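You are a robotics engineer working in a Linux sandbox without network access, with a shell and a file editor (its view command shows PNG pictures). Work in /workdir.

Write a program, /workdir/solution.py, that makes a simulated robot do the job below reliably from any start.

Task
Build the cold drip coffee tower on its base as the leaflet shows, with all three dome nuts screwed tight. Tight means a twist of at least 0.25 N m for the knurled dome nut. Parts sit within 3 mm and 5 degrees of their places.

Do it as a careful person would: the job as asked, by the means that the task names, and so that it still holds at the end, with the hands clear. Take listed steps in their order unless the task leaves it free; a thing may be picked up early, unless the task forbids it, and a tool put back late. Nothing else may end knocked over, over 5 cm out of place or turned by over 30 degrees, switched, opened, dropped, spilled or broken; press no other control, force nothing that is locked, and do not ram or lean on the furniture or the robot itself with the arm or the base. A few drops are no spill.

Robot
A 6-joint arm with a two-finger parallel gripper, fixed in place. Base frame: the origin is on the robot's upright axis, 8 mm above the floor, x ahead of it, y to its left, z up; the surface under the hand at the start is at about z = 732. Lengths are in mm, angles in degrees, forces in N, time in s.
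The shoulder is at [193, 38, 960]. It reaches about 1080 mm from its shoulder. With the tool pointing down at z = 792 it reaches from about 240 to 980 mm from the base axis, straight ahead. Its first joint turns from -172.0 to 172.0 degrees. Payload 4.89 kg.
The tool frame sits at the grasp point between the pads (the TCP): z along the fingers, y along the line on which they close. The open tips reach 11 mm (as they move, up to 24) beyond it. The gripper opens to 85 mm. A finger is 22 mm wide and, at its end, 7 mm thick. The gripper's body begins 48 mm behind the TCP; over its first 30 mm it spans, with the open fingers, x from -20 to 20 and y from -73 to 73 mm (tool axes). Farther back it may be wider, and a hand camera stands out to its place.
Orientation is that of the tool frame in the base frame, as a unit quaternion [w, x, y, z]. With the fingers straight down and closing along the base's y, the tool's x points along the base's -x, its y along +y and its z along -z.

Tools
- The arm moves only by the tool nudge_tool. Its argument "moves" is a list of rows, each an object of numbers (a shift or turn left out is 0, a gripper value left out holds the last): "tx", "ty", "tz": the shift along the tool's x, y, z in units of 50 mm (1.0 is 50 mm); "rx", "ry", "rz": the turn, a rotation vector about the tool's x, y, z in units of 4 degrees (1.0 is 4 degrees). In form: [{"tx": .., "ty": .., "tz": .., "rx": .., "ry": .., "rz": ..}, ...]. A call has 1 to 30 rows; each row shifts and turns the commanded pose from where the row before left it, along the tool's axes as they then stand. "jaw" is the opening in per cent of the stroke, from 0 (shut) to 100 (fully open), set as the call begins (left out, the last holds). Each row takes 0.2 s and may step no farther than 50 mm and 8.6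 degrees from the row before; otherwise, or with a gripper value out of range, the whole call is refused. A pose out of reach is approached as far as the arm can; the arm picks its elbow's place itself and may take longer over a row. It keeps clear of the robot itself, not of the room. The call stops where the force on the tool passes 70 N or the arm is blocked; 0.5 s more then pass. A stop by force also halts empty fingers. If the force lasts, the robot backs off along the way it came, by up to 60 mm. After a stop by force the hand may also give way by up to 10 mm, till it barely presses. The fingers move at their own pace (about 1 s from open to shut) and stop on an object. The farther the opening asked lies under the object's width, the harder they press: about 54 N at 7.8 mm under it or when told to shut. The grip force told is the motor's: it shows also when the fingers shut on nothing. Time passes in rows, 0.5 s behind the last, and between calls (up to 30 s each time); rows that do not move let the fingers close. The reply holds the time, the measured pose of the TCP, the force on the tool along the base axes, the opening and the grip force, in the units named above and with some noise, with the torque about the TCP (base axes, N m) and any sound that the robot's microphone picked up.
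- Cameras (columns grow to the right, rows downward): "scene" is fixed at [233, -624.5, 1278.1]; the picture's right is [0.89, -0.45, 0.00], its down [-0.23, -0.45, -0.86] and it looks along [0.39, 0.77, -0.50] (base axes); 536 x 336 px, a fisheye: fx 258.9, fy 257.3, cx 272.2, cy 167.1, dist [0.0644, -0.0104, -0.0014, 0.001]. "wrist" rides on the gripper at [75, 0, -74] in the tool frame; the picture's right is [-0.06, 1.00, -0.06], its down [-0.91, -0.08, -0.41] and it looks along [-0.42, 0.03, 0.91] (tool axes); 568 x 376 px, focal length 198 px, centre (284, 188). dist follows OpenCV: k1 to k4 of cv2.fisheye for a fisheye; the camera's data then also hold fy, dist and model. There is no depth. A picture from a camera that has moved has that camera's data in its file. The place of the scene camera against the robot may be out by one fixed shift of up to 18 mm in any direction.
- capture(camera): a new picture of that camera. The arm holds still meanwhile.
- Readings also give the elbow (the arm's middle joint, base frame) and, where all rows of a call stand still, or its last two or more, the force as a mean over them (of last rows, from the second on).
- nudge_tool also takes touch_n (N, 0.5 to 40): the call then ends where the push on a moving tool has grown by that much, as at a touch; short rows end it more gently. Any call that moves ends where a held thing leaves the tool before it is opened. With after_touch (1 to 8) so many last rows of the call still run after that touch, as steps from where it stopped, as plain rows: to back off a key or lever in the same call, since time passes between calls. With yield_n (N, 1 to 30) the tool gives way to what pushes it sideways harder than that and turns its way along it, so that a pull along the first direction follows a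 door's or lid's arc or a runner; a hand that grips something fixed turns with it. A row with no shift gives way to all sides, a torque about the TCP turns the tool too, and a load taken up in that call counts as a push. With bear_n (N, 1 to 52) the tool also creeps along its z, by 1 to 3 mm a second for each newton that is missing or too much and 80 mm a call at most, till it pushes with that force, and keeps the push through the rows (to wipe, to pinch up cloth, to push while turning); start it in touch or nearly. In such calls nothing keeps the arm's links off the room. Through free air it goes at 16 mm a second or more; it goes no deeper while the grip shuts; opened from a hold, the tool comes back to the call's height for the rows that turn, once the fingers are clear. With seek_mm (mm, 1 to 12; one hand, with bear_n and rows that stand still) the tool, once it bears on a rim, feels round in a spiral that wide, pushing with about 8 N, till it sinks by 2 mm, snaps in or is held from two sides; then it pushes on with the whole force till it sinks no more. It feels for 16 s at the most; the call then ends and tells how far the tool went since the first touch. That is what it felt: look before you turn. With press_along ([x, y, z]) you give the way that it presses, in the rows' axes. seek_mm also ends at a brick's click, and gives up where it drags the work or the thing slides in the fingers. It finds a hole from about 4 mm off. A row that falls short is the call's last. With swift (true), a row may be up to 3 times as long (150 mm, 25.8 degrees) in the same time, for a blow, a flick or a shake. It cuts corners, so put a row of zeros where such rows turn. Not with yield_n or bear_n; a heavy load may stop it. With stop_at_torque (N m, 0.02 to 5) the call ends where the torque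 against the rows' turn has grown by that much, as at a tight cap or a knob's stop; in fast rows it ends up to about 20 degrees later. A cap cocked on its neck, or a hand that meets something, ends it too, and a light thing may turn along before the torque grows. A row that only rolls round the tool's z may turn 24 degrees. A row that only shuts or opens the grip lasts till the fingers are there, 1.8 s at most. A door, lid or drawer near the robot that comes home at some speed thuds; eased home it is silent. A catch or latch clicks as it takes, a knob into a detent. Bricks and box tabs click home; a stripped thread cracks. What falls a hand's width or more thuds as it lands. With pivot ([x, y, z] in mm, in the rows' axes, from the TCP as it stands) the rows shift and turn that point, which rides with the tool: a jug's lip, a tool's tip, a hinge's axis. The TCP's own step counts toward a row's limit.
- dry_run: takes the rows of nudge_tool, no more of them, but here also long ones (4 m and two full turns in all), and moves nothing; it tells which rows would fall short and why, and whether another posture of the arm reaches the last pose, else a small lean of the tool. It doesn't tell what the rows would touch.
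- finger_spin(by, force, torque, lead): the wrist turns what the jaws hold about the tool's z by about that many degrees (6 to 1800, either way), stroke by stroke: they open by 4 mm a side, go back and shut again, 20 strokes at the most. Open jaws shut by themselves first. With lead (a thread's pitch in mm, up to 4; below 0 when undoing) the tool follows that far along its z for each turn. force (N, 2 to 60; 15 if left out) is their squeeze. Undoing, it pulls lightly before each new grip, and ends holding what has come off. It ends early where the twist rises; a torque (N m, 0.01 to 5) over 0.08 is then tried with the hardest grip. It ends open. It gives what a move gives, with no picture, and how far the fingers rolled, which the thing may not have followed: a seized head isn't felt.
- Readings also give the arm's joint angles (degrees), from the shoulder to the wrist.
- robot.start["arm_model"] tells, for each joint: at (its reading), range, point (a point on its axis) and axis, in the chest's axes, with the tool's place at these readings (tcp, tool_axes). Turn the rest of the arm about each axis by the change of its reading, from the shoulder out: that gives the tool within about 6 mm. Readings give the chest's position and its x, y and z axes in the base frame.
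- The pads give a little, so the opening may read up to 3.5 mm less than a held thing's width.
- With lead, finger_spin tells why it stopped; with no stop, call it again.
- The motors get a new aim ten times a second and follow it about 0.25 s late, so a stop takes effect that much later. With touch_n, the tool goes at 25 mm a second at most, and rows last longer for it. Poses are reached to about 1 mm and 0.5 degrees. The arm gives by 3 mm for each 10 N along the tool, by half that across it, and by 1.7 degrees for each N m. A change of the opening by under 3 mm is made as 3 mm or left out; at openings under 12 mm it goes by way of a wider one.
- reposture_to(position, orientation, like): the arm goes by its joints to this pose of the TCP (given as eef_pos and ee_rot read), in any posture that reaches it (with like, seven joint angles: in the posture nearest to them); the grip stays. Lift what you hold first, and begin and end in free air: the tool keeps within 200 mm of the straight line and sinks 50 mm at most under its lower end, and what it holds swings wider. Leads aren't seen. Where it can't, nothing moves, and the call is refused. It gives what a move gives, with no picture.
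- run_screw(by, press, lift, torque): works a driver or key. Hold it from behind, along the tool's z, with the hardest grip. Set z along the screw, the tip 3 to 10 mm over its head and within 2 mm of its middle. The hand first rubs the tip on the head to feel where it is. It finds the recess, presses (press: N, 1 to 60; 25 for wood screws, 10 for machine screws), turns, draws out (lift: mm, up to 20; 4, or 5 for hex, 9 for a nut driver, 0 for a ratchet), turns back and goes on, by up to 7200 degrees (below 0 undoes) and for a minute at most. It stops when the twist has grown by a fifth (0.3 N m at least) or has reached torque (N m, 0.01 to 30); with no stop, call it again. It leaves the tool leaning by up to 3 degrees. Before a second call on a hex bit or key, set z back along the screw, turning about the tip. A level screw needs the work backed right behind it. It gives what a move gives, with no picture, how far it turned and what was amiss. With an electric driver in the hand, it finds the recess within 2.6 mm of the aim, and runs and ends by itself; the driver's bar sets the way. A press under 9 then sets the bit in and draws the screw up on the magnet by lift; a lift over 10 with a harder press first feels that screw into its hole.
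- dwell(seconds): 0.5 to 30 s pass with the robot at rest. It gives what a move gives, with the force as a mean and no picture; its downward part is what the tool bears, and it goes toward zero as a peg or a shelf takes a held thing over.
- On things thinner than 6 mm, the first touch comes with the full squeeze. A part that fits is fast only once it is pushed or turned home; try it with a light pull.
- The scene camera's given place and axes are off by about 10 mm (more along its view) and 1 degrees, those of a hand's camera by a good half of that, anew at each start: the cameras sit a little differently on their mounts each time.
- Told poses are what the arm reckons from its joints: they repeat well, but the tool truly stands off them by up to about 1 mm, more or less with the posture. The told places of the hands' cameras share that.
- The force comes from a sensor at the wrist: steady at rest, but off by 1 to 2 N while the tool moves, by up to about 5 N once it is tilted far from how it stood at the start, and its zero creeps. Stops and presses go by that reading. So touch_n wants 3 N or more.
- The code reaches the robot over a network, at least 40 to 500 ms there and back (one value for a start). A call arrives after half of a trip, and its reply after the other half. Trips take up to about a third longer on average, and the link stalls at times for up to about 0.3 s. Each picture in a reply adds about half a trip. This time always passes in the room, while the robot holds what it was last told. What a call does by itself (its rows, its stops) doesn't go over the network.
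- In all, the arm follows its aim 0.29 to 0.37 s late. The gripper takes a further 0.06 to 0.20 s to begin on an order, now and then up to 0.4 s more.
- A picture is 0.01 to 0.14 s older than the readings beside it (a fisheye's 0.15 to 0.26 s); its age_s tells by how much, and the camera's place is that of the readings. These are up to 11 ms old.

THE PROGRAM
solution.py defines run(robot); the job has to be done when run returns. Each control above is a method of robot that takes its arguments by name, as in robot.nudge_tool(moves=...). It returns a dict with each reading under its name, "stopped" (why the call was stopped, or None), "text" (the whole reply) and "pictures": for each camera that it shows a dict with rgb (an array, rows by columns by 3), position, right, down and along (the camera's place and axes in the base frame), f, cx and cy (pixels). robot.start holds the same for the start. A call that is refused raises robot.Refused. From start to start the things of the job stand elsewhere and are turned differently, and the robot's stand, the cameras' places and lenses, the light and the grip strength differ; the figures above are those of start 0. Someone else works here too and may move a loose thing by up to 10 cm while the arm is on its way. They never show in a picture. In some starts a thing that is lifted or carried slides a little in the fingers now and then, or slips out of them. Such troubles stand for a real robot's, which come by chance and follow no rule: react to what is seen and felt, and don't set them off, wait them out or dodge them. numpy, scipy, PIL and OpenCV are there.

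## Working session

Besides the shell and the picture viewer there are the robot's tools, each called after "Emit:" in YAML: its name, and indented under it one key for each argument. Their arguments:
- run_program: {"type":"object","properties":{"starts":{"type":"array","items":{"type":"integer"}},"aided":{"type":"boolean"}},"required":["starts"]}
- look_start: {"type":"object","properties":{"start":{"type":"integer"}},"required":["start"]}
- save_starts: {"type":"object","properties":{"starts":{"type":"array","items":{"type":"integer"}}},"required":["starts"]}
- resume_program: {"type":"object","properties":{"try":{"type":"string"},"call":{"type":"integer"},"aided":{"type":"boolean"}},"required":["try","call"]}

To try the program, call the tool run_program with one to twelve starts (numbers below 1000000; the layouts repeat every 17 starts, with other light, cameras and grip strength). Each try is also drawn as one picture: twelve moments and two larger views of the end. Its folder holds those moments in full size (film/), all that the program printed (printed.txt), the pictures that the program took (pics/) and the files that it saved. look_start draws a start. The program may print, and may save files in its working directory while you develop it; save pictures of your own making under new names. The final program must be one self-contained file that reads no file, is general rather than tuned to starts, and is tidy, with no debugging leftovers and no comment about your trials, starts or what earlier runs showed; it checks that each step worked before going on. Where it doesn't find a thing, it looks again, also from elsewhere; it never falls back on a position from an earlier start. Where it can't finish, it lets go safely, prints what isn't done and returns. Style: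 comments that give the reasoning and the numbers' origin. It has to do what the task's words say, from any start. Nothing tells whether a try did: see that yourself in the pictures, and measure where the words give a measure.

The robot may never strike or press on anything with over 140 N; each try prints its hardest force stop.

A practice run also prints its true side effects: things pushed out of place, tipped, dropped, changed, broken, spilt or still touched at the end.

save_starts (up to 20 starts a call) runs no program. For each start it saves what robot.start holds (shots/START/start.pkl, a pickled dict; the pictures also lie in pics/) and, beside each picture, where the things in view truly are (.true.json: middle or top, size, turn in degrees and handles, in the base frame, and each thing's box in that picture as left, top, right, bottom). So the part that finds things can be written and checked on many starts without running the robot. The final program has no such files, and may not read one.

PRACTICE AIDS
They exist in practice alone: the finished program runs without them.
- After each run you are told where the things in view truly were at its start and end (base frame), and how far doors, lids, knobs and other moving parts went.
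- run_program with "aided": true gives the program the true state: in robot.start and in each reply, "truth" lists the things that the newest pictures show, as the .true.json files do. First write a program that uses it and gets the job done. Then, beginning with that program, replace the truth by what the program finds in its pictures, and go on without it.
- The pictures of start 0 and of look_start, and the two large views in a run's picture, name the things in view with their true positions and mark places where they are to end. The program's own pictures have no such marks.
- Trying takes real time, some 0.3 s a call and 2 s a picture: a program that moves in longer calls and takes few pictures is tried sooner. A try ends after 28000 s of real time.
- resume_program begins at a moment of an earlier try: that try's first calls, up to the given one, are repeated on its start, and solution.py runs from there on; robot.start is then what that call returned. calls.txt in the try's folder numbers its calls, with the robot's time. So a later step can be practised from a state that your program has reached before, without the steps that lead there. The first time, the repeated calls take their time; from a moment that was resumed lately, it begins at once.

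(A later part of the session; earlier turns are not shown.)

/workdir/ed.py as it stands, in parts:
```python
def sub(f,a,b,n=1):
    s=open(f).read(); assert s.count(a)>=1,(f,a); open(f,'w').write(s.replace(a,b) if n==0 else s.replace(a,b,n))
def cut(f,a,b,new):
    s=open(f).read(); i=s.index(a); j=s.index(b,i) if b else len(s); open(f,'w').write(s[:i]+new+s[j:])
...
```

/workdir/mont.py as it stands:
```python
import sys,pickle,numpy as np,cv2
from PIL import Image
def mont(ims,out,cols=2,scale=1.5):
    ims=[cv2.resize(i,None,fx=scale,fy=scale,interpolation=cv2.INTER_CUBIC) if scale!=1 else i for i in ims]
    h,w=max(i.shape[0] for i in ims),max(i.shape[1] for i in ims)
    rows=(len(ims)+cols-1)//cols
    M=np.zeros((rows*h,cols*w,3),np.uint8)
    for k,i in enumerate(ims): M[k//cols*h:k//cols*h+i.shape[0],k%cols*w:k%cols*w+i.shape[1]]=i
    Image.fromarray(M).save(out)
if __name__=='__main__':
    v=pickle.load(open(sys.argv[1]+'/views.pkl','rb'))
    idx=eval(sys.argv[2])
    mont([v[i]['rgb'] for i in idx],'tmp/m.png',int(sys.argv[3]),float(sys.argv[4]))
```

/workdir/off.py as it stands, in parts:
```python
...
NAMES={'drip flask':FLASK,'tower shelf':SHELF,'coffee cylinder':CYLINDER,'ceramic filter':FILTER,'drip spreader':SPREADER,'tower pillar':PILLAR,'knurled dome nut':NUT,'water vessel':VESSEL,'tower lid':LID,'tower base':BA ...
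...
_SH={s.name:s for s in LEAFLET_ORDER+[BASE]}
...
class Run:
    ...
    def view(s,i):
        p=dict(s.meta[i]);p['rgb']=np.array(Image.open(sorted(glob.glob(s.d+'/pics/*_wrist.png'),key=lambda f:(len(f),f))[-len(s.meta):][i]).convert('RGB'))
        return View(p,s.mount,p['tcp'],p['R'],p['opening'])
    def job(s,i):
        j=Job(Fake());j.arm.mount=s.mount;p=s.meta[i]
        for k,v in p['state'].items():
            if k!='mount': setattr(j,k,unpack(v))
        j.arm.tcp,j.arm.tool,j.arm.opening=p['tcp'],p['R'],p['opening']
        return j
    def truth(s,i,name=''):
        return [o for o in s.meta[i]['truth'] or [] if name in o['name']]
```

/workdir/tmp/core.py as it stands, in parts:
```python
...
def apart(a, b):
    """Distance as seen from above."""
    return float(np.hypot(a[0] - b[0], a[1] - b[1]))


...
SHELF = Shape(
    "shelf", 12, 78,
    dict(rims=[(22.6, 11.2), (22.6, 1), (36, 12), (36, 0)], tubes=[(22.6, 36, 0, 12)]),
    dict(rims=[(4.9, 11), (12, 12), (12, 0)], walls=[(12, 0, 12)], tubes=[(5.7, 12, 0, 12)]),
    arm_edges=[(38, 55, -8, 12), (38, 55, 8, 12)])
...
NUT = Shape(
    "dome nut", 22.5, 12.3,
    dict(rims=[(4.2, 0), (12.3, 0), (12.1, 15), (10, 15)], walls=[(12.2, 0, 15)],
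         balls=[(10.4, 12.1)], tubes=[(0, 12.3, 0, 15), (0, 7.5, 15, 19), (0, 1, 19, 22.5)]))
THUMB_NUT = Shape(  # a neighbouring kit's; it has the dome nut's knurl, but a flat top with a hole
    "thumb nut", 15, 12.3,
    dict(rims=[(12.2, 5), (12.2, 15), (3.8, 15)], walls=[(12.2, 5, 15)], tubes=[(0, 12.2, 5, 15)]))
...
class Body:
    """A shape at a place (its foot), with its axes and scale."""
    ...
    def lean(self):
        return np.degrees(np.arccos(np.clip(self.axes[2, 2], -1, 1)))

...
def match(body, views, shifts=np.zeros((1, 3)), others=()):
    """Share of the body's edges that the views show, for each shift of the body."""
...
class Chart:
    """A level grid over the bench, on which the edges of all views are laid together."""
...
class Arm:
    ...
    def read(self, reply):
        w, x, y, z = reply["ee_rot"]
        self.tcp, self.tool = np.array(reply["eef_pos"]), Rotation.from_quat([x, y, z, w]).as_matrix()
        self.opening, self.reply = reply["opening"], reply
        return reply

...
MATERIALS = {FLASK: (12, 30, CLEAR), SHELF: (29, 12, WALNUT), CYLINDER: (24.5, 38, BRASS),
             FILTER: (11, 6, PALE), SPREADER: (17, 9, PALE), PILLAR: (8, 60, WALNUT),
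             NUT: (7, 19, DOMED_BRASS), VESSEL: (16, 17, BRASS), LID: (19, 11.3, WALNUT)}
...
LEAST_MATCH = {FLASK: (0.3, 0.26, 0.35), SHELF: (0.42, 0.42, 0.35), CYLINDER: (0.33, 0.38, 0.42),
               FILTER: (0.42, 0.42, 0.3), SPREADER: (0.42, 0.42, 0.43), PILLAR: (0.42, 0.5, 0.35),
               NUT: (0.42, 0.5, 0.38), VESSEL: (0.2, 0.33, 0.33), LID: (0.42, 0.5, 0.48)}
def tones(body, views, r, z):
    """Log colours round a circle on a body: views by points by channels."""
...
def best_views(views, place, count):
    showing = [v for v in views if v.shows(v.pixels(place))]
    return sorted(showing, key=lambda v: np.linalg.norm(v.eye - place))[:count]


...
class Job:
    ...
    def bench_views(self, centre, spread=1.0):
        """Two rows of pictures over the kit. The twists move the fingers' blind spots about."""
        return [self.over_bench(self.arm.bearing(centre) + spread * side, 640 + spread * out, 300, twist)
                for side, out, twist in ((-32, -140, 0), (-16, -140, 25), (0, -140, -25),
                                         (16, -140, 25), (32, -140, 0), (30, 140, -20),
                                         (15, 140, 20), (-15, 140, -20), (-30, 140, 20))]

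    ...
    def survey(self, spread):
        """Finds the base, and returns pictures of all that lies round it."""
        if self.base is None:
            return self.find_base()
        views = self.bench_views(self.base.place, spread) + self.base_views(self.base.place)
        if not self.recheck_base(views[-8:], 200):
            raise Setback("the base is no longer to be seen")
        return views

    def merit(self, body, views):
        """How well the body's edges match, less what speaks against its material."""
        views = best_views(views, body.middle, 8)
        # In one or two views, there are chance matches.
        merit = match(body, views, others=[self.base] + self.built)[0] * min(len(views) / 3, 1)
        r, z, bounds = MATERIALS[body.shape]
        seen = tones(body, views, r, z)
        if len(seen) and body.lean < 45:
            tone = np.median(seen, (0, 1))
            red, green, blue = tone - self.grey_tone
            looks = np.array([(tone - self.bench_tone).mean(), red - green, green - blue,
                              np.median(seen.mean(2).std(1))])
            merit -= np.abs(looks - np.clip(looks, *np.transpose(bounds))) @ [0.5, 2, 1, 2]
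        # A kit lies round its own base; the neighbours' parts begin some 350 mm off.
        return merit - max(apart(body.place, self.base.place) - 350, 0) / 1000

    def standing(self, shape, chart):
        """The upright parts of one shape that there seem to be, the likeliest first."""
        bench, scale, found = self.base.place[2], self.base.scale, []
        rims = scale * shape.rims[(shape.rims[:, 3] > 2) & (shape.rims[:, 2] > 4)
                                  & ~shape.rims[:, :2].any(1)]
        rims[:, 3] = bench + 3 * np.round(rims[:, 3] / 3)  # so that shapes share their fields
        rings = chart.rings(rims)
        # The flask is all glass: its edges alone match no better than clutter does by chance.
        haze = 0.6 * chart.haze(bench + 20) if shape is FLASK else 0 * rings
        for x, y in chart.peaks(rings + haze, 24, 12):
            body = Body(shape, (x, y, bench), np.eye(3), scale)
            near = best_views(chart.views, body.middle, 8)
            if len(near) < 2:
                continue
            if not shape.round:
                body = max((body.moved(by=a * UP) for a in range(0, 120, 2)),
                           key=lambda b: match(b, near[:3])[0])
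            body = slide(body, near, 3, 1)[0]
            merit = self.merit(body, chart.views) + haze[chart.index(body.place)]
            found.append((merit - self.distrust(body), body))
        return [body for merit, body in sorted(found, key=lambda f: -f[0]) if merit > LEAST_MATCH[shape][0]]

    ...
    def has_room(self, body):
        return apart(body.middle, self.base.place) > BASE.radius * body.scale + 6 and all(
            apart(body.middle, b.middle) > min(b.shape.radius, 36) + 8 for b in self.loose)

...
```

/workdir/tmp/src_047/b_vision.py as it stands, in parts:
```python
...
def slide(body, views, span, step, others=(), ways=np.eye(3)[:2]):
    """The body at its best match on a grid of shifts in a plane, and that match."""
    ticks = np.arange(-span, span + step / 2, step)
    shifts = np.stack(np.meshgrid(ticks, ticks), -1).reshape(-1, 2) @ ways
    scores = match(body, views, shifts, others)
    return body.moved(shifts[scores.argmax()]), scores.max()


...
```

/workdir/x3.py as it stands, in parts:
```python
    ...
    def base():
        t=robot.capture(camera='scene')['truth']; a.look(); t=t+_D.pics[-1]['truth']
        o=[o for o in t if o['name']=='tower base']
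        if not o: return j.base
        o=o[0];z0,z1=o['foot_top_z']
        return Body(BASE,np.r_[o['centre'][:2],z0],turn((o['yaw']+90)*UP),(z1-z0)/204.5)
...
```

```bash
cd /workdir && sed -n 300,530p src/e_work.py; cat t67.py
```

```text
        for _, grip, path in sorted(plans, key=lambda plan: plan[0]):
            if best[0] and len(tried) < 40 and all(apart(path[-1].place, end) > 15 for end in tried):
                tried.append(path[-1].place)
                shut_in = sum(not self.handy(b, path[-1], loose) for b in loose)
                best = min(best, (shut_in, grip, path), key=lambda plan: plan[0])
        return best

    def tow(self, grip, path):
        arm = self.arm
        arm.jaws(grip.width + 24)
        self.reach_for(self.base, grip.pose)
        arm.jaws(0)
        if abs(arm.opening - grip.width) > 4:
            self.let_go(self.base, 24)
            raise Setback("the fingers missed the rod")
        # The near rim would dig in, unless the hand bears its share: some 10 N, or 3 mm of give.
        poses = [raised(carried_pose(grip.pose, self.base, base), 4) for base in path]
        arm.follow(poses + [raised(poses[-1], -4)], touch_n=35)
        self.note_base(path[np.argmin([apart(tcp, arm.tcp) for tcp, _ in poses])])
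        self.let_go(self.base, 24)
        self.follow_base(self.close_views(self.base, arm.bearing(self.base.place), 15))

    def draw_near(self):
        """Tows the tower to a handier place, or first sets aside a part that hinders that."""
        best = (np.inf, None, None, None)
        for aside in [None] + sorted(self.loose, key=lambda b: apart(b.place, self.base.place))[:4]:
            if best[0] and (aside is None or self.handy(aside, self.base, self.loose)):
                best = min(best, (*self.plan_tow(aside), aside), key=lambda plan: plan[0])
        _, grip, path, aside = best
        if grip is None:
            raise Setback("there is no room to draw the tower near")
        if aside is None:
            self.tow(grip, path)
        else:
            self.set_aside(aside, path)

    def make_way(self, body):
        """Helps a part that can't be brought to the tower as it is: stands it up or elsewhere,
        or moves the neighbour or the tower that keeps the hand off it."""
        body = self.locate(body, self.close_views(body, self.arm.bearing(body.place), 15), 9)
        if self.handy(body, self.base, self.loose):
            return self.set_aside(body, [body] if body.lean < 45 else [])
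        for other in sorted(self.loose, key=lambda b: apart(b.place, body.place))[1:4]:
            rest = [b for b in self.loose if b is not other]
            if self.handy(body, self.base, rest) and self.handy(other, self.base, rest):
                return self.set_aside(other, [body])
        if self.handy(body, self.base.moved(-400 * UP), self.loose):
            return self.draw_near()
        return self.set_aside(body, [body])

    # ---- the nuts ----

    def grip_nut(self, wanted):
        """Shuts on a nut with about that force, if the gripper has it; returns the force. That
        grows evenly from an opening 2 mm over the nut's width on, at a rate that each grip tells."""
        arm, width = self.arm, BANDS[NUT][0][0] * self.base.scale
        squeeze = np.clip(wanted / self.grip_rate, 4.2, 14)
        arm.jaws(max(width + 2 - squeeze, 12))
        if not arm.gripping() or abs(arm.opening - width) > 4:
            raise Setback("the fingers have lost the nut")
        self.grip_rate = np.sqrt(self.grip_rate * arm.reply["gripper_force"] / squeeze)
        return arm.reply["gripper_force"]

    def release_nut(self, tcp, side):
        """Takes the load off, since the fingers would jump as they open, and goes to a new hold."""
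        arm = self.arm
        for _ in range(3):
            if abs(arm.reply["force"][2]) > 5:
                arm.twirl(arm.aim[0] + 0.35 * arm.reply["force"][2] * UP, arm.side, 8, loaded=True)
        arm.twirl(tcp, side, 22, opening=BANDS[NUT][0][0] * self.base.scale + 9)
        if np.linalg.norm(arm.tcp - tcp) > 1.2:
            arm.settle(tcp, arm.aim[1])

    def screw_down(self, nut):
        """Runs a nut from where it stands on its rod down to the shelf, and tightens it;
        returns the twist that it has borne, or None if the tower has begun to wander."""
        arm, height, twists = self.arm, max(self.height_left(nut), 0), [0]
        first, last = 140, -160  # what the last joint allows, with some to spare
        grip = Grip(nut, BANDS[NUT][0], arm.bearing(nut.place) + first, 0)
        seat = grip.tcp - (height - 2.5) * UP  # the tips stay 4.5 mm over the shelf
        arm.jaws(grip.width + 9)
        self.reach_for(nut, (seat + height * UP, grip.tool))
        for _ in range(int((height + 2) / PITCH * 360 / (first - last)) + 5):
            # On the last turn the hand bears down (2.5 N a millimetre), so that the base stays
            # put, and goes slowly, as the stop comes 0.3 s late. A free nut takes 0.04 N m.
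            lower = max(height - PITCH * (first - last) / 360, 0)
            force = self.grip_nut(34 if lower > 1 else 48)  # harder grips make the tower chatter
            press, pace = (0, 22) if lower > 1 else (min(force, 50) / 10, 6)
            if press:
                arm.twirl(seat + (height - press) * UP, first, 8, loaded=True)
            snug = arm.twirl(seat + (lower - press) * UP, last, pace, loaded=True, stop_at_torque=0.12)
            height = max(height - PITCH * (first - arm.side) / 360, 0)
            if snug:
                twists.append(self.tighten(seat + height * UP))
                if max(twists) >= TIGHT or sum(twist > 0.15 for twist in twists) == 3:
                    break
            elif apart(arm.tcp, seat) > 1.8:
                return None  # held off the hand's axis, the nut rocks the tower and draws the hand aside
            self.release_nut(seat + height * UP, first)
        self.release_nut(seat + height * UP, arm.side)
        return max(twists)

    def tighten(self, tcp):
        """Turns a nut on in steps of 4 degrees, each worth some 0.08 N m; returns the greatest
        twist that two readings have shown."""
        arm, twists = self.arm, [0, 0]
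        # The knurl has twelve flats, on which the pads hold twice as well as on its corners.
        self.release_nut(tcp, arm.side + 30 * np.ceil(max(-60 - arm.side, 0) / 30))
        zero = arm.reply["wrist_torque"][2]
        push, press, stalls = min(0.6 * self.grip_nut(50) - 12, 14), 0, 0
        height, flats = arm.tcp[2], arm.opening
        for step in range(20):
            press = np.clip(press + 0.35 * (push - arm.reply["force"][2]), 0, max(push, 0) / 2)
            arm.twirl(tcp - press * UP, arm.side - 4 * (step > 0), 8, loaded=True)
            twists.append(arm.reply["wrist_torque"][2] - zero)
            if step > 4 and max(twists[-4:]) < 0.1:
                break  # it still runs freely
            # The loose base may turn along from 0.2 N m on, unless the hand bears down on it.
            # But what the pads spend on bearing down, they lack for the twist.
            slid, flats = height - arm.tcp[2], min(flats, arm.opening)
            if slid > 1.2 or arm.opening > flats + 0.6:
                push = max(push - 5, 0)
            elif 0.13 < twists[-1] < twists[-2] + 0.05:
                push, stalls = min(push + 10, 48), stalls + 1
            if sorted(twists)[-2] >= TIGHT or slid > 3 or stalls > 6:
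                break
        return sorted(twists)[-2]

    def fasten(self, nut):
        """Screws a nut tight, looking anew whenever the tower has moved; returns the nut as it is
        then found, and the twist that it has borne."""
        twist = None
        for _ in range(14):
            if self.spare_for_nuts(self.base) < 2:
                self.draw_near()
                nut = self.on_tower()
            else:
                twist = self.screw_down(nut)
                self.let_go(nut)
                nut = self.on_tower(pivot=nut.place)
            if nut is None or twist is not None:
                break
        return nut, twist or 0

    # ---- step by step ----

    def fit_part(self):
        """Takes the next part to its place; returns it as it is found there."""
        for _ in range(6):
            goal, lift = self.goal()
            choice = [b for b in self.loose if b.shape is goal.shape]
            if not choice:
                raise Setback(f"no {goal.shape.name} is to be seen")
            if goal.shape is NUT and self.spare_for_nuts(self.base) < 7:
                self.draw_near()
                continue
            choice = [b for b in choice if apart(b.place, goal.place) < 5] or choice
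            goals = [goal.moved(by=a * UP) for a in range(0, 360, 10 if goal.shape.round else 120)]
            plans = [(*self.plan(body, goals if body.lean < 45 else [], lift + 12), body) for body in choice]
            _, grip, heading, body = min(plans, key=lambda plan: plan[0])
            if grip is None:
                self.make_way(body)
            elif self.take(body, grip):
                felt = self.put(grip, heading)
                self.let_go(self.in_hand())
                if felt and goal.shape is FILTER:
                    return self.goal()[0]  # behind the cylinder's glass it hardly shows
                return self.on_tower(heading, grip.tilt)
        raise Setback(f"the {goal.shape.name} can't be brought to the tower")

    def add_part(self, part=None):
        """The leaflet's next step; its part may be on the tower already."""
        shape = LEAFLET_ORDER[len(self.built)]
        if part is not None and shape is not NUT and self.height_left(part) > 2.2:
            self.loose.append(part)
            part = None
        part, twist = part or self.fit_part(), TIGHT
        if part is not None and shape is NUT:
            part, twist = self.fasten(part)
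        if part is None or abs(self.height_left(part)) > (3 if shape is NUT else 2.2) or twist < 0.15:
            raise Setback(f"the {shape.name} does not sit in its place")
        if twist < 0.28:
            self.doubts.append(f"a dome nut could be tightened to {twist:.2f} N m only")
        self.built.append(part)
        self.vacated, self.bad_grips, self.blocked = None, [], []

    def take_stock(self, spread):
        """Looks at everything anew; returns the next part if it has got onto the tower."""
        views = self.survey(spread)
        part = None if self.vacated is None else self.on_tower()
        self.forget_gone(self.loose, views)
        self.find_parts(views, LEAFLET_ORDER[len(self.built) + (part is not None):])
        return part

    def back_off(self):
        """Frees the hand after a setback, and draws it up."""
        if self.holding():
            self.set_down([self.vacated] + self.free_places(self.vacated, self.vacated.lean))
        self.held = None
        if self.arm.gripping():
            self.arm.jaws(self.arm.opening + 9)
        if self.base:
            self.arm.go(self.lookout(raised(self.arm.pose, 60)), 12)


def run(robot):
    job, setbacks = Job(robot), []
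    while len(job.built) < len(LEAFLET_ORDER) and setbacks.count(len(job.built)) < 6 and len(setbacks) < 16:
        try:
            job.back_off()
            # Each new look at the same step is from other places.
            part = job.take_stock((1, 1, 1.3, 0.7, 1.5, 1.15)[setbacks.count(len(job.built))])
            job.add_part(part)
            while len(job.built) < len(LEAFLET_ORDER):
                job.add_part()
        except (Setback, robot.Refused) as setback:
            print("Setback:", setback)
            setbacks.append(len(job.built))
    try:
        job.back_off()
    except (Setback, robot.Refused) as setback:
        job.doubts.append(f"the hand is not clear ({setback})")
    undone = job.doubts + [f"the {shape.name} is not built in" for shape in LEAFLET_ORDER[len(job.built):]]
    print("Not done: " + "; ".join(undone) if undone else "The tower is built.")
from off import *
r=Run('047_start215')
ims=[]
for a,b in ((0,21),(166,183)):
    vs=[r.view(i) for i in range(a,b)];j=r.job(b)
    ch=Chart(vs,j.first_base.place,560,2.0)
    print([(g.place[:2].round(),round(j.merit(g,vs),2)) for g in j.standing(NUT,ch)])
    B=Body(NUT,(1031.5,218,741.2),np.eye(3),j.base.scale)
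    near=best_views(vs,B.middle,8);B=slide(B,near,3,1)[0]
    print(B.place,len(near),match(B,near),j.merit(B,vs))
    r_,z,bounds=MATERIALS[NUT];seen=tones(B,near,r_,z);tone=np.median(seen,(0,1));red,green,blue=tone-j.grey_tone
    print((tone-j.bench_tone).mean(),red-green,green-blue,np.median(seen.mean(2).std(1)),bounds)
    ims+=[draw(v,[B],4,30) for v in near[:6]]
mont(ims,'tmp/m.png',6,1)
```

```bash
cd /workdir && cat off.py | head -80; cat src/z_dev.py; cat traces.py; cat ed.py
```

```text
import pickle,glob,time,sys,os
import numpy as np
np.set_printoptions(suppress=True,linewidth=200,precision=2)
open('/workdir/tmp/core.py','w').write(''.join(open(f).read() for f in sorted(glob.glob('/workdir/src/[a-y]_*.py'))));exec(compile(open('/workdir/tmp/core.py').read(),'/workdir/tmp/core.py','exec'))
from mont import mont
NAMES={'drip flask':FLASK,'tower shelf':SHELF,'coffee cylinder':CYLINDER,'ceramic filter':FILTER,'drip spreader':SPREADER,'tower pillar':PILLAR,'knurled dome nut':NUT,'water vessel':VESSEL,'tower lid':LID,'tower base':BASE}
def loadviews(d,error=None):
    v=pickle.load(open(d+'/views.pkl','rb'));m=Mount()
    if error is not None: m.error=error;m.known=True
    return [View(p,m,p['tcp'],p['R'],p['opening']) for p in v if 'fy' not in p],v
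def draw(view,bodies,K=3,crop=None,others=()):
    im=cv2.resize(view.rgb,None,fx=K,fy=K,interpolation=cv2.INTER_CUBIC)
    for b in bodies:
        for u in view.pixels(view.edges_of(b,others)[0]): cv2.circle(im,tuple(((u+.5)*K).astype(int)),0 if K<3 else 1,(0,255,0),-1)
    c,_=cv2.findContours(cv2.resize(view.free.astype(np.uint8),None,fx=K,fy=K,interpolation=0),cv2.RETR_LIST,cv2.CHAIN_APPROX_NONE);cv2.drawContours(im,c,-1,(255,0,0))
    if crop:
        u=np.clip((view.pixels(bodies[0].middle)*K).astype(int),crop*K,np.array(im.shape[1::-1])-crop*K);im=im[u[1]-crop*K:u[1]+crop*K,u[0]-crop*K:u[0]+crop*K]
    return im
from PIL import Image
_SH={s.name:s for s in LEAFLET_ORDER+[BASE]}
def unpack(x):
    if isinstance(x, tuple) and x and isinstance(x[0], str):
        if x[0] == 'BODY': return Body(_SH[x[1]], *x[2:])
        if x[0] == 'ARR': return np.array(x[1]).reshape(x[2])
    if isinstance(x, (list, tuple)): return type(x)(unpack(y) for y in x)
    return x
class Fake:
    start=pickle.load(open('/workdir/shots/0/start.pkl','rb'))
class Run:
    def __init__(s,name):
        s.d=sorted(glob.glob('/workdir/runs/'+name+'*'),key=len)[0];s.meta=pickle.load(open(s.d+'/meta.pkl','rb'))
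        s.mount=Mount();s.mount.error=unpack(s.meta[-1]['state']['mount']);s.mount.known=True
    def view(s,i):
        p=dict(s.meta[i]);p['rgb']=np.array(Image.open(sorted(glob.glob(s.d+'/pics/*_wrist.png'),key=lambda f:(len(f),f))[-len(s.meta):][i]).convert('RGB'))
        return View(p,s.mount,p['tcp'],p['R'],p['opening'])
    def job(s,i):
        j=Job(Fake());j.arm.mount=s.mount;p=s.meta[i]
        for k,v in p['state'].items():
            if k!='mount': setattr(j,k,unpack(v))
        j.arm.tcp,j.arm.tool,j.arm.opening=p['tcp'],p['R'],p['opening']
        return j
    def truth(s,i,name=''):
        return [o for o in s.meta[i]['truth'] or [] if name in o['name']]


# ======================= development wrapper =======================
import pickle, time, traceback, base64, zlib
np.set_printoptions(suppress=True, linewidth=220, precision=2)
_SH = {s.name: s for s in LEAFLET_ORDER + [BASE]}
_TN = {FLASK: 'drip flask', SHELF: 'tower shelf', CYLINDER: 'coffee cylinder', FILTER: 'ceramic filter', SPREADER: 'drip spreader',
       PILLAR: 'tower pillar', NUT: 'knurled dome nut', VESSEL: 'water vessel', LID: 'tower lid', BASE: 'tower base'}
class _D: calls = 0; pics = []; lines = []; job = None; truth = None; clock = 0; marks = {}; depth = 0
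def _log(*a):
    _D.lines.append('[c%d p%d t%.0f] ' % (_D.calls, len(_D.pics) - 1, _D.clock) + ' '.join(str(x) for x in a))
def _pack(x):
    if isinstance(x, Body): return ('BODY', x.shape.name, x.place.tolist(), x.axes.tolist(), float(x.scale))
    if isinstance(x, np.ndarray): return ('ARR', x.tolist(), x.shape)
    if isinstance(x, (list, tuple)): return type(x)(_pack(y) for y in x)
    if isinstance(x, np.generic): return x.item()
    return x if isinstance(x, (int, float, str, bool, type(None))) else None
def _unpack(x):
    if isinstance(x, tuple) and x and isinstance(x[0], str):
        if x[0] == 'BODY': return Body(_SH[x[1]], *x[2:])
        if x[0] == 'ARR': return np.array(x[1]).reshape(x[2])
    if isinstance(x, (list, tuple)): return type(x)(_unpack(y) for y in x)
    return x
def _state():
    j = _D.job
    d = {k: _pack(v) for k, v in vars(j).items() if k not in ('arm', 'first_blots')}
    d['mount'] = _pack(j.arm.mount.error)
    return d
def _true(b):
    best = None
    for o in _D.truth or []:
        if o['name'] == _TN[b.shape] and 'centre' in o:
            c = np.r_[o['centre'][:2], o['foot_top_z'][0]]
            if b.shape is SHELF: c = c - 16.5 * b.scale * level(o['yaw'] + 90.)
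            if best is None or np.linalg.norm(c - b.place) < np.linalg.norm(best[0] - b.place): best = (c, o)
    return '' if best is None else ' err%s tilt%s' % ((b.place - best[0]).round(1), best[1].get('tilt'))
def _show(x):
    if isinstance(x, Body): return '%s@%s lean%.1f%s%s' % (x.shape.name, x.place.round(2), x.lean, '' if x.shape.round else ' yaw%.2f' % bearing_of(x.axes[:, 0]), _true(x))
    if isinstance(x, Grip): return 'grip(h%.0f t%.0f w%.1f)' % (heading_of(x.tool), x.tilt, x.width)
    if isinstance(x, View): return 'view'
    if isinstance(x, np.ndarray) and x.shape == (3, 3): return 'R(h%.0f t%.0f)' % (heading_of(x), np.degrees(np.arccos(np.clip(-x[2, 2], -1, 1))))
    if isinstance(x, (list, tuple)): return '(' + ', '.join(_show(y) for y in x) + ')' if len(x) < 5 else '(%d)' % len(x)
    if isinstance(x, (float, np.floating)): return '%.2f' % x
    return str(x)
class _Robot:
    def __init__(s, r): s.r = r; s.start = r.start; s.Refused = r.Refused
    def __getattr__(s, name):
        f = getattr(s.r, name)
        def call(**kw):
            _D.calls += 1
            r = f(**kw)
            _D.clock = r.get('clock', _D.clock)
            if name == 'capture':
                a = _D.job.arm; p = dict(r['pictures'][kw['camera']]); _D.truth = r.get('truth')
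                p.update(rgb=None, tcp=a.tcp.copy(), R=a.tool.copy(), opening=a.opening, truth=r.get('truth'), call=_D.calls, state=_state())
                _D.pics.append(p)
            else:
                o = {k: (len(v) if k == 'moves' else np.round(np.asarray(v, float), 2)) for k, v in kw.items()}
                _log('    .', name, ' '.join('%s=%s' % kv for kv in o.items()), '->', r.get('eef_pos'), 'F', r.get('force'), 'T', r.get('wrist_torque'), 'o', r.get('opening'), r.get('gripper_force'), (r.get('stopped') or '')[:110],
                     {k: v for k, v in r.items() if not k.startswith('stopped') and k not in ('stopped', 'text', 'clock', 'eef_pos', 'ee_rot', 'force', 'wrist_torque', 'opening', 'gripper_force', 'joint angles', 'elbow', 'chest position', 'chest axes', 'pictures', 'truth', 'mean force', "joints allow a turn about the tool's z of")} or '',
                     repr(r['text'][:600]) if name not in ('nudge_tool', 'dwell') or 'seek_mm' in kw else '')
            return r
        return call
def _trace(name, after=None, args=True):
    if not hasattr(Job, name): return
    f = getattr(Job, name)
    def g(self, *a, **k):
        if name in ('add_part', 'screw_down', 'tighten', 'put'):
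            _D.marks[_D.calls] = _state(); _log('MARK', name, _D.calls, 'built', len(self.built))
        try:
            r = f(self, *a, **k)
        except Setback as e:
            _log('!!', name, 'Setback:', e); raise
        _log(name, _show(list(a)) if args else '', '=>', _show(r), after(self, a, r) if after else '')
        return r
    setattr(Job, name, g)
#TRACES
_init = Job.__init__
_RESUME = None
def _init2(self, robot):
    _init(self, robot); _D.job = self
    if _RESUME:
        d = pickle.loads(base64.b64decode(_RESUME))
        self.arm.mount.error = _unpack(d.pop('mount')); self.arm.mount.known = True
        for k, v in d.items(): setattr(self, k, _unpack(v))
        self.first_blots = np.zeros((561, 561), np.float32)
Job.__init__ = _init2
_run = run
#EXTRA
def run(robot):
    t = time.time(); c = time.process_time()
    try:
        _run(_Robot(robot))
    except Exception:
        print(traceback.format_exc()[-200:]); _log(traceback.format_exc())
    open('log.txt', 'w').write('\n'.join(_D.lines) + '\n')
    for p in _D.pics: p['rgb'] = None
    pickle.dump(_D.pics, open('meta.pkl', 'wb')); pickle.dump(_D.marks, open('marks.pkl', 'wb'))
    print('built', len(_D.job.built), 'calls', _D.calls, 'pics', len(_D.pics), 'clock %.0f cpu %.0f MB %d' % (_D.clock, time.process_time() - c, __import__('resource').getrusage(0).ru_maxrss // 1024))
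_trace('survey', lambda j, a, r: '\n  base ' + _show(j.base) + ' k%.3f mount %s' % (j.base.scale, j.arm.mount.error))
_trace('find_parts', lambda j, a, r: ''.join('\n  ' + _show(b) for b in j.loose), False)
_trace('plan', args=False)
_trace('locate', args=False)
_trace('take', lambda j, a, r: _show(a[1]), False)
_trace('check_hold', lambda j, a, r: _show(j.in_hand()) + ' m%.2f' % match(j.in_hand(), [r])[0] + ' intool %s' % ((j.in_hand().place - j.arm.tcp) @ j.arm.tool).round(1), False)
_trace('recheck_base', lambda j, a, r: _show(j.base) + ' m%.2f' % match(j.base, a[0], others=j.built + ([j.in_hand()] if j.held else []))[0], False)
_trace('lower', args=False)
_trace('insert')
_trace('as_gripped')
_trace('on_tower', lambda j, a, r: ' rel %s off %s' % (j.base.inward(r.place), r.place - j.goal()[0].place) if r else '', False)
for _n in ('put', 'add_part', 'set_down', 'back_off', 'tighten', 'plan_tow', 'screw_down', 'fasten', 'tow', 'identify', 'seek_lost', 'forget_gone'): _trace(_n, args=False)
for _n in ('make_way', 'set_aside'): _trace(_n)
_ps = plainly_seen
def plainly_seen(body, score, on_tower=False):
    _log('seen?', _show(body), 'm%.2f' % score); return _ps(body, score, on_tower)
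def sub(f,a,b,n=1):
    s=open(f).read(); assert s.count(a)>=1,(f,a); open(f,'w').write(s.replace(a,b) if n==0 else s.replace(a,b,n))
def cut(f,a,b,new):
    s=open(f).read(); i=s.index(a); j=s.index(b,i) if b else len(s); open(f,'w').write(s[:i]+new+s[j:])
A,B,C,D,E='src/a_shapes.py','src/b_vision.py','src/c_arm.py','src/d_job.py','src/e_work.py'
```

```bash
cd /workdir && cat > e1.py <<'EOF'
from ed import *
cut(D,'    def merit(self, body, views):','    def standing(self','''    def oddness(self, body, views):
        """What speaks against a standing body's material, on the scale of a match."""
        r, z, bounds = MATERIALS[body.shape]
        seen = tones(body, views, r, z)
        if not len(seen) or body.lean > 45:
            return 0
        tone = np.median(seen, (0, 1))
        red, green, blue = tone - self.grey_tone
        looks = np.array([(tone - self.bench_tone).mean(), red - green, green - blue,
                          np.median(seen.mean(2).std(1))])
        return np.abs(looks - np.clip(looks, *np.transpose(bounds))) @ [0.5, 2, 1, 2]

    def merit(self, body, views):
        """How well the body's edges match, less what speaks against its material and its place."""
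        views = best_views(views, body.middle, 8)
        # In one or two views, there are chance matches.
        merit = match(body, views, others=[self.base] + self.built)[0] * min(len(views) / 3, 1)
        # A kit lies round its own base; the neighbours' parts begin some 350 mm off.
        return merit - self.oddness(body, views) - max(apart(body.place, self.first_base.place) - 350, 0) / 1000

''')
sub(D,"views = self.bench_views(self.base.place, spread) +","views = self.bench_views(self.first_base.place, spread) +")
EOF
python3 e1.py
cat > t68.py <<'EOF'
from off import *
import re,collections
from multiprocessing import Pool
def f(d):
    r=Run(os.path.basename(d));out=[]
    L=open(d+'/log.txt').read().split('\n')
    last=-9
    for l in L:
        m=re.match(r'\[c\d+ p(\d+) t\d+\] locate  => ([a-z ]+)@\[([^\]]*)\] lean([\d.]+)',l)
        if m:
            p=int(m[1])
            if p-last>1 and float(m[4])<10:
                j=r.job(p);b=Body(_SH[m[2]],np.array(m[3].split(),float),np.eye(3),j.base.scale)
                if b.shape is not SHELF or 1:
                    out.append((m[2],j.oddness(b,[r.view(p-1),r.view(p)]),os.path.basename(d),p))
            last=p
    return out
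import off;_SH=off._SH
with Pool(4) as P: R=sum(P.map(f,sorted(glob.glob('runs/04[67]_start*'))),[])
for n in _SH:
    v=sorted([x for x in R if x[0]==n],key=lambda x:-x[1])
    if v: print(n,len(v),np.percentile([x[1] for x in v],[50,90]),[(round(x[1],2),x[2][9:],x[3]) for x in v[:4]])
EOF
ls -d runs/04[67]* | head -3; python3 t68.py
```

```text
runs/046_start200
runs/046_start201
runs/046_start202
flask 22 [0.   0.01] [(np.float64(0.03), '211', 22), (np.float64(0.03), '210', 22), (np.float64(0.01), '201', 22), (np.float64(0.0), '202', 22)]
shelf 44 [0. 0.] [(np.float64(2.17), '203', 119), (np.float64(1.53), '215', 125), (np.float64(0.15), '213', 93), (np.float64(0.07), '203', 52)]
coffee cylinder 22 [0.02 0.11] [(np.float64(0.16), '205', 43), (np.float64(0.15), '208', 41), (np.float64(0.11), '202', 41), (np.float64(0.1), '201', 41)]
ceramic filter 22 [0. 0.] [(np.float64(0.0), '200', 50), (np.float64(0.0), '201', 50), (np.float64(0.0), '202', 50), (np.float64(0.0), '203', 72)]
drip spreader 23 [0.01 0.12] [(np.float64(0.21), '212', 57), (np.float64(0.13), '214', 57), (np.float64(0.13), '201', 57), (np.float64(0.11), '200', 57)]
pillar 68 [0. 0.] [(np.float64(0.07), '214', 75), (np.float64(0.03), '201', 84), (np.float64(0.01), '201', 75), (np.float64(0.0), '200', 66)]
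dome nut 66 [0.   0.01] [(np.float64(0.11), '207', 148), (np.float64(0.09), '200', 130), (np.float64(0.08), '200', 119), (np.float64(0.05), '209', 103)]
water vessel 23 [0. 0.] [(np.float64(0.15), '217', 137), (np.float64(0.13), '200', 141), (np.float64(0.0), '201', 136), (np.float64(0.0), '202', 159)]
lid 21 [0.01 0.07] [(np.float64(0.12), '207', 168), (np.float64(0.1), '214', 145), (np.float64(0.07), '208', 170), (np.float64(0.05), '210', 149)]
```

```bash
cd /workdir && cat > t69.py <<'EOF'
from off import *
import off
from multiprocessing import Pool
for s in LEAST_MATCH: LEAST_MATCH[s]=(LEAST_MATCH[s][0]-0.3,)+LEAST_MATCH[s][1:]
TN={v:k for k,v in NAMES.items()}
def f(d):
    r=Run(os.path.basename(d));out=[]
    n=min(i for i,m in enumerate(r.meta) if m['state']['first_found'])
    vs=[r.view(i) for i in range(n)];j=r.job(n);j.rejected=[]
    ch=Chart(vs,j.first_base.place,560,2.0)
    T=[o for i in range(n) for o in r.truth(i) if 'centre' in o]
    for s in LEAST_MATCH:
        k=0
        for g in j.standing(s,ch):
            if not j.has_room(g): continue
            o=min(T,key=lambda o:apart(np.array(o['centre']),g.place))
            nm=o['name'] if apart(np.array(o['centre']),g.place)<25 else '-'
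            near=best_views(vs,g.middle,8);m=match(g,near)[0]
            k+=1
            if k<=4 and m>LEAST_MATCH[s][1]-0.03: out.append('%s %s #%d on %s m%.2f odd%.2f merit%.2f d%.0f'%(d[-3:],s.name,k,nm,m,j.oddness(g,near),j.merit(g,vs),apart(g.place,j.base.place)))
    return out
with Pool(4) as P: R=sum(P.map(f,sorted(glob.glob('runs/04[67]_start*'))[:17]),[])
print(len(R));print('\n'.join(sorted(R,key=lambda s:s[4:])))
EOF
time python3 t69.py
```

```text
144
207 ceramic filter #1 on - m0.43 odd0.00 merit0.21 d566
205 ceramic filter #1 on filter press m0.40 odd0.00 merit0.24 d501
202 ceramic filter #1 on filter press m0.41 odd0.00 merit0.20 d561
204 ceramic filter #1 on filter press m0.42 odd0.00 merit0.20 d571
209 ceramic filter #1 on filter press m0.42 odd0.00 merit0.29 d476
206 ceramic filter #1 on filter press m0.43 odd0.00 merit0.25 d523
210 ceramic filter #2 on filter press m0.43 odd0.08 merit0.15 d549
211 coffee cylinder #1 on filter cup m0.39 odd0.21 merit0.18 d333
201 coffee cylinder #1 on filter cup m0.41 odd0.35 merit0.06 d339
200 coffee cylinder #1 on filter cup m0.44 odd0.30 merit0.09 d397
210 coffee cylinder #1 on filter cup m0.46 odd0.28 merit0.18 d346
209 coffee cylinder #1 on filter cup m0.50 odd0.33 merit0.12 d410
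205 coffee cylinder #1 on filter cup m0.50 odd0.34 merit0.15 d370
206 coffee cylinder #1 on filter cup m0.52 odd0.19 merit0.29 d391
204 coffee cylinder #1 on filter cup m0.57 odd0.39 merit0.10 d437
205 coffee cylinder #2 on - m0.36 odd0.18 merit0.07 d459
200 coffee cylinder #2 on - m0.39 odd0.00 merit0.07 d538
202 coffee cylinder #2 on filter cup m0.46 odd0.30 merit0.07 d441
215 dome nut #1 on knurled dome nut m0.67 odd0.14 merit0.51 d368
216 dome nut #1 on thumb nut m0.53 odd0.00 merit0.49 d393
211 dome nut #1 on thumb nut m0.55 odd0.00 merit0.44 d451
205 dome nut #1 on thumb nut m0.63 odd0.00 merit0.58 d407
200 dome nut #1 on thumb nut m0.64 odd0.16 merit0.37 d457
203 dome nut #1 on thumb nut m0.65 odd0.00 merit0.58 d422
202 dome nut #1 on thumb nut m0.65 odd0.00 merit0.60 d397
209 dome nut #1 on thumb nut m0.67 odd0.08 merit0.44 d496
214 dome nut #1 on thumb nut m0.68 odd0.00 merit0.57 d459
213 dome nut #1 on thumb nut m0.68 odd0.01 merit0.63 d386
204 dome nut #1 on thumb nut m0.69 odd0.00 merit0.52 d523
208 dome nut #1 on thumb nut m0.69 odd0.00 merit0.64 d395
207 dome nut #1 on thumb nut m0.69 odd0.00 merit0.64 d398
212 dome nut #1 on thumb nut m0.69 odd0.01 merit0.59 d439
201 dome nut #1 on thumb nut m0.70 odd0.04 merit0.51 d492
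210 dome nut #1 on thumb nut m0.75 odd0.00 merit0.63 d467
206 dome nut #1 on thumb nut m0.76 odd0.00 merit0.65 d457
200 dome nut #2 on - m0.54 odd0.34 merit0.21 d236
214 dome nut #2 on - m0.55 odd0.24 merit0.34 d181
215 dome nut #2 on - m0.55 odd0.33 merit0.22 d216
202 dome nut #2 on - m0.56 odd0.23 merit0.33 d282
209 dome nut #2 on - m0.56 odd0.33 merit0.25 d241
207 dome nut #2 on - m0.57 odd0.14 merit0.45 d343
203 dome nut #2 on - m0.57 odd0.30 merit0.27 d228
216 dome nut #2 on - m0.57 odd0.36 merit0.23 d253
213 dome nut #2 on - m0.58 odd0.21 merit0.38 d246
211 dome nut #2 on - m0.58 odd0.25 merit0.31 d361
204 dome nut #2 on - m0.59 odd0.09 merit0.50 d334
205 dome nut #2 on - m0.59 odd0.19 merit0.40 d332
208 dome nut #2 on - m0.60 odd0.29 merit0.32 d270
212 dome nut #2 on - m0.60 odd0.35 merit0.25 d242
206 dome nut #2 on - m0.61 odd0.28 merit0.36 d230
210 dome nut #2 on - m0.63 odd0.20 merit0.43 d229
201 dome nut #2 on - m0.64 odd0.33 merit0.31 d270
203 dome nut #3 on - m0.51 odd0.32 merit0.20 d287
200 dome nut #3 on - m0.52 odd0.38 merit0.14 d260
213 dome nut #3 on - m0.53 odd0.28 merit0.28 d197
207 dome nut #3 on - m0.56 odd0.16 merit0.41 d232
202 dome nut #3 on - m0.56 odd0.26 merit0.32 d206
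209 dome nut #3 on - m0.56 odd0.33 merit0.24 d304
215 dome nut #3 on - m0.56 odd0.34 merit0.21 d147
204 dome nut #3 on - m0.57 odd0.13 merit0.45 d297
205 dome nut #3 on - m0.57 odd0.24 merit0.33 d273
211 dome nut #3 on - m0.58 odd0.27 merit0.31 d349
212 dome nut #3 on - m0.58 odd0.35 merit0.23 d213
216 dome nut #3 on - m0.59 odd0.36 merit0.23 d232
206 dome nut #3 on - m0.60 odd0.29 merit0.31 d362
208 dome nut #3 on - m0.60 odd0.33 merit0.27 d289
210 dome nut #3 on - m0.62 odd0.25 merit0.39 d214
201 dome nut #3 on - m0.63 odd0.29 merit0.31 d380
214 dome nut #3 on - m0.63 odd0.34 merit0.29 d245
215 dome nut #4 on - m0.48 odd0.34 merit0.14 d230
212 dome nut #4 on - m0.51 odd0.37 merit0.19 d141
209 dome nut #4 on - m0.53 odd0.33 merit0.20 d326
202 dome nut #4 on - m0.54 odd0.26 merit0.30 d194
211 dome nut #4 on - m0.54 odd0.30 merit0.26 d285
203 dome nut #4 on - m0.54 odd0.39 merit0.15 d179
214 dome nut #4 on - m0.56 odd0.28 merit0.27 d234
213 dome nut #4 on - m0.56 odd0.31 merit0.25 d325
216 dome nut #4 on - m0.56 odd0.38 merit0.21 d208
206 dome nut #4 on - m0.58 odd0.28 merit0.31 d270
205 dome nut #4 on - m0.60 odd0.30 merit0.30 d314
208 dome nut #4 on - m0.60 odd0.35 merit0.26 d176
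204 dome nut #4 on - m0.61 odd0.20 merit0.41 d285
207 dome nut #4 on - m0.62 odd0.23 merit0.39 d254
210 dome nut #4 on - m0.63 odd0.25 merit0.39 d225
201 dome nut #4 on - m0.67 odd0.40 merit0.26 d289
208 drip spreader #1 on - m0.47 odd0.08 merit0.24 d503
214 drip spreader #1 on - m0.49 odd0.00 merit0.27 d571
215 drip spreader #1 on filter lid m0.43 odd0.00 merit0.31 d471
210 drip spreader #1 on filter lid m0.43 odd0.00 merit0.40 d382
202 drip spreader #1 on filter lid m0.46 odd0.00 merit0.38 d428
209 drip spreader #1 on filter lid m0.50 odd0.00 merit0.45 d402
206 drip spreader #1 on filter lid m0.52 odd0.00 merit0.37 d498
201 drip spreader #1 on filter press m0.54 odd0.00 merit0.35 d536
205 drip spreader #1 on filter press m0.55 odd0.00 merit0.39 d503
203 drip spreader #1 on filter press m0.57 odd0.00 merit0.33 d590
204 drip spreader #1 on filter press m0.62 odd0.00 merit0.39 d575
201 drip spreader #2 on - m0.40 odd0.08 merit0.22 d448
215 drip spreader #2 on - m0.42 odd0.00 merit0.28 d493
204 drip spreader #2 on - m0.42 odd0.00 merit0.34 d436
203 drip spreader #2 on - m0.43 odd0.00 merit0.31 d466
206 drip spreader #2 on - m0.46 odd0.00 merit0.32 d490
200 drip spreader #2 on - m0.55 odd0.00 merit0.16 d554
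216 drip spreader #2 on filter press m0.44 odd0.02 merit0.17 d590
210 drip spreader #2 on filter press m0.51 odd0.00 merit0.31 d551
208 drip spreader #2 on filter press m0.53 odd0.01 merit0.22 d646
209 drip spreader #2 on filter press m0.54 odd0.00 merit0.41 d478
202 drip spreader #2 on filter press m0.59 odd0.01 merit0.37 d561
202 drip spreader #3 on - m0.45 odd0.01 merit0.32 d466
205 drip spreader #3 on - m0.47 odd0.09 merit0.26 d470
204 drip spreader #3 on filter lid m0.43 odd0.00 merit0.31 d470
210 drip spreader #3 on filter plate m0.46 odd0.00 merit0.29 d520
211 drip spreader #3 on filter press m0.42 odd0.00 merit0.22 d550
215 drip spreader #3 on filter press m0.45 odd0.00 merit0.23 d564
206 drip spreader #3 on filter press m0.45 odd0.00 merit0.27 d523
205 drip spreader #4 on filter plate m0.41 odd0.00 merit0.24 d511
207 lid #1 on filter lid m0.69 odd0.43 merit0.18 d424
212 lid #1 on filter lid m0.79 odd0.38 merit0.25 d505
201 lid #1 on filter lid m0.82 odd0.43 merit0.38 d358
208 lid #2 on - m0.53 odd0.27 merit0.19 d418
214 lid #2 on filter lid m0.83 odd0.53 merit0.20 d454
216 water vessel #1 on - m0.30 odd0.11 merit0.19 d196
209 water vessel #1 on - m0.30 odd0.23 merit0.07 d226
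204 water vessel #1 on - m0.31 odd0.20 merit0.11 d184
208 water vessel #1 on - m0.32 odd0.22 merit0.10 d178
203 water vessel #1 on - m0.33 odd0.16 merit0.16 d197
205 water vessel #1 on - m0.33 odd0.23 merit0.10 d219
210 water vessel #1 on coaster m0.30 odd0.00 merit0.14 d509
214 water vessel #1 on filter cup m0.42 odd0.20 merit0.17 d403
210 water vessel #2 on - m0.30 odd0.12 merit0.07 d456
207 water vessel #2 on - m0.32 odd0.11 merit0.11 d444
214 water vessel #2 on - m0.35 odd0.13 merit0.11 d452
216 water vessel #2 on - m0.36 odd0.08 merit0.15 d476
211 water vessel #2 on - m0.37 odd0.19 merit0.09 d438
201 water vessel #2 on filter lid m0.46 odd0.42 merit0.03 d359
205 water vessel #3 on - m0.33 odd0.14 merit0.07 d473
212 water vessel #3 on black grading screen m0.31 odd0.32 merit-0.05 d387
206 water vessel #3 on coaster m0.30 odd0.00 merit0.06 d593
211 water vessel #3 on filter cup m0.38 odd0.29 merit0.08 d330
207 water vessel #4 on - m0.30 odd0.00 merit0.01 d644
214 water vessel #4 on - m0.34 odd0.30 merit0.03 d246
211 water vessel #4 on - m0.36 odd0.30 merit0.06 d203
200 water vessel #4 on - m0.47 odd0.33 merit0.01 d482
209 water vessel #4 on black grading screen m0.38 odd0.35 merit-0.01 d392
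205 water vessel #4 on filter lid m0.49 odd0.44 merit-0.02 d423
real	1m26.644s
user	2m44.539s
sys	0m1.265s
```

```bash
cd /workdir && cat > t70.py <<'EOF'
from off import *
import off
from multiprocessing import Pool
LEAST_MATCH[NUT]=(0.2,)+LEAST_MATCH[NUT][1:]
def f(d):
    r=Run(os.path.basename(d));out=[]
    n=min(i for i,m in enumerate(r.meta) if m['state']['first_found'])
    vs=[r.view(i) for i in range(n)];j=r.job(n);j.rejected=[]
    ch=Chart(vs,j.first_base.place,560,2.0)
    T=[o for i in range(n) for o in r.truth(i) if 'centre' in o]
    for g in j.standing(NUT,ch):
        o=min(T,key=lambda o:apart(np.array(o['centre']),g.place))
        if apart(np.array(o['centre']),g.place)<12 and 'nut' in o['name']:
            near=best_views(vs,g.middle,8);m=match(g,near)[0]
            rv=slide(Body(THUMB_NUT,g.place,g.axes,g.scale),near,3,1)[1]
            out.append((o['name'],round(rv-m,2),round(j.merit(g,vs),2),round(j.oddness(g,near),2)))
    return out
with Pool(4) as P: R=sum(P.map(f,sorted(glob.glob('runs/04[67]_start*'))),[])
for n in set(x[0] for x in R):
    for k in (1,2,3): print(n,k,np.sort([x[k] for x in R if x[0]==n]))
ims=[]
for n,p in (('046_start203',119),('047_start215',125)):
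    r=Run(n);ims+=[r.view(p-1).rgb,r.view(p).rgb]
mont(ims,'tmp/m.png',2,1)
EOF
time python3 t70.py; grep -n "def shows" -A8 src/b_vision.py
```

```text
knurled dome nut 1 [-0.15 -0.13 -0.11 -0.11 -0.11 -0.1  -0.1  -0.1  -0.1  -0.1  -0.1  -0.1  -0.1  -0.1  -0.09 -0.09 -0.08 -0.08 -0.08 -0.08 -0.07 -0.07 -0.07 -0.07 -0.07 -0.07 -0.07 -0.07 -0.06 -0.06 -0.06 -0.06 -0.06
 -0.06 -0.06 -0.05 -0.05 -0.05 -0.05 -0.05 -0.05 -0.05 -0.04 -0.04 -0.04 -0.04 -0.04 -0.04 -0.04 -0.04 -0.04 -0.04 -0.03 -0.02 -0.02 -0.02 -0.02 -0.02 -0.02 -0.01 -0.01  0.    0.    0.    0.    0.01]
knurled dome nut 2 [0.51 0.65 0.67 0.69 0.69 0.7  0.71 0.71 0.72 0.73 0.74 0.74 0.75 0.75 0.75 0.75 0.75 0.75 0.76 0.76 0.76 0.77 0.77 0.77 0.77 0.77 0.77 0.77 0.78 0.78 0.78 0.78 0.79 0.79 0.79 0.8  0.8  0.8  0.8
 0.8  0.8  0.8  0.8  0.8  0.8  0.8  0.81 0.81 0.81 0.81 0.81 0.81 0.82 0.82 0.82 0.82 0.83 0.83 0.83 0.85 0.85 0.85 0.86 0.86 0.86 0.86]
knurled dome nut 3 [0.   0.   0.   0.   0.   0.   0.   0.   0.   0.   0.   0.   0.   0.   0.   0.   0.   0.   0.   0.   0.   0.   0.   0.   0.   0.   0.   0.   0.   0.   0.   0.   0.   0.   0.   0.   0.   0.   0.
 0.   0.   0.   0.   0.   0.   0.   0.   0.   0.   0.   0.   0.   0.   0.   0.   0.   0.   0.   0.   0.   0.   0.03 0.03 0.04 0.08 0.14]
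thumb nut 1 [-0.    0.01  0.01  0.01  0.02  0.03  0.03  0.05  0.06  0.06  0.06  0.07  0.07  0.08  0.08  0.09  0.09  0.09  0.1   0.1   0.12  0.14]
thumb nut 2 [0.37 0.44 0.44 0.49 0.51 0.51 0.51 0.52 0.52 0.57 0.58 0.58 0.59 0.6  0.6  0.6  0.63 0.63 0.64 0.64 0.65 0.65]
thumb nut 3 [0.   0.   0.   0.   0.   0.   0.   0.   0.   0.   0.   0.   0.   0.   0.   0.   0.   0.01 0.01 0.04 0.08 0.16]
109:    def shows(self, pixels):
110-        """Whether pixels lie in the picture and off the fingers."""
111-        at = np.clip(pixels.round(), 0, np.array(self.free.shape[::-1]) - 1).astype(int)
112-        return self.free[at[..., 1], at[..., 0]]
113-
114-    def slopes(self, pixels, normals):
115-        """Strength of the colour slope across and along lines, for rows of pixels."""
116-        at = pixels.astype(np.float32)
117-        dx, dy = (unpacked(cv2.remap(d, at, None, cv2.INTER_LINEAR)) for d in (self.dx, self.dy))
real	0m19.648s
user	0m36.151s
sys	0m1.234s
```

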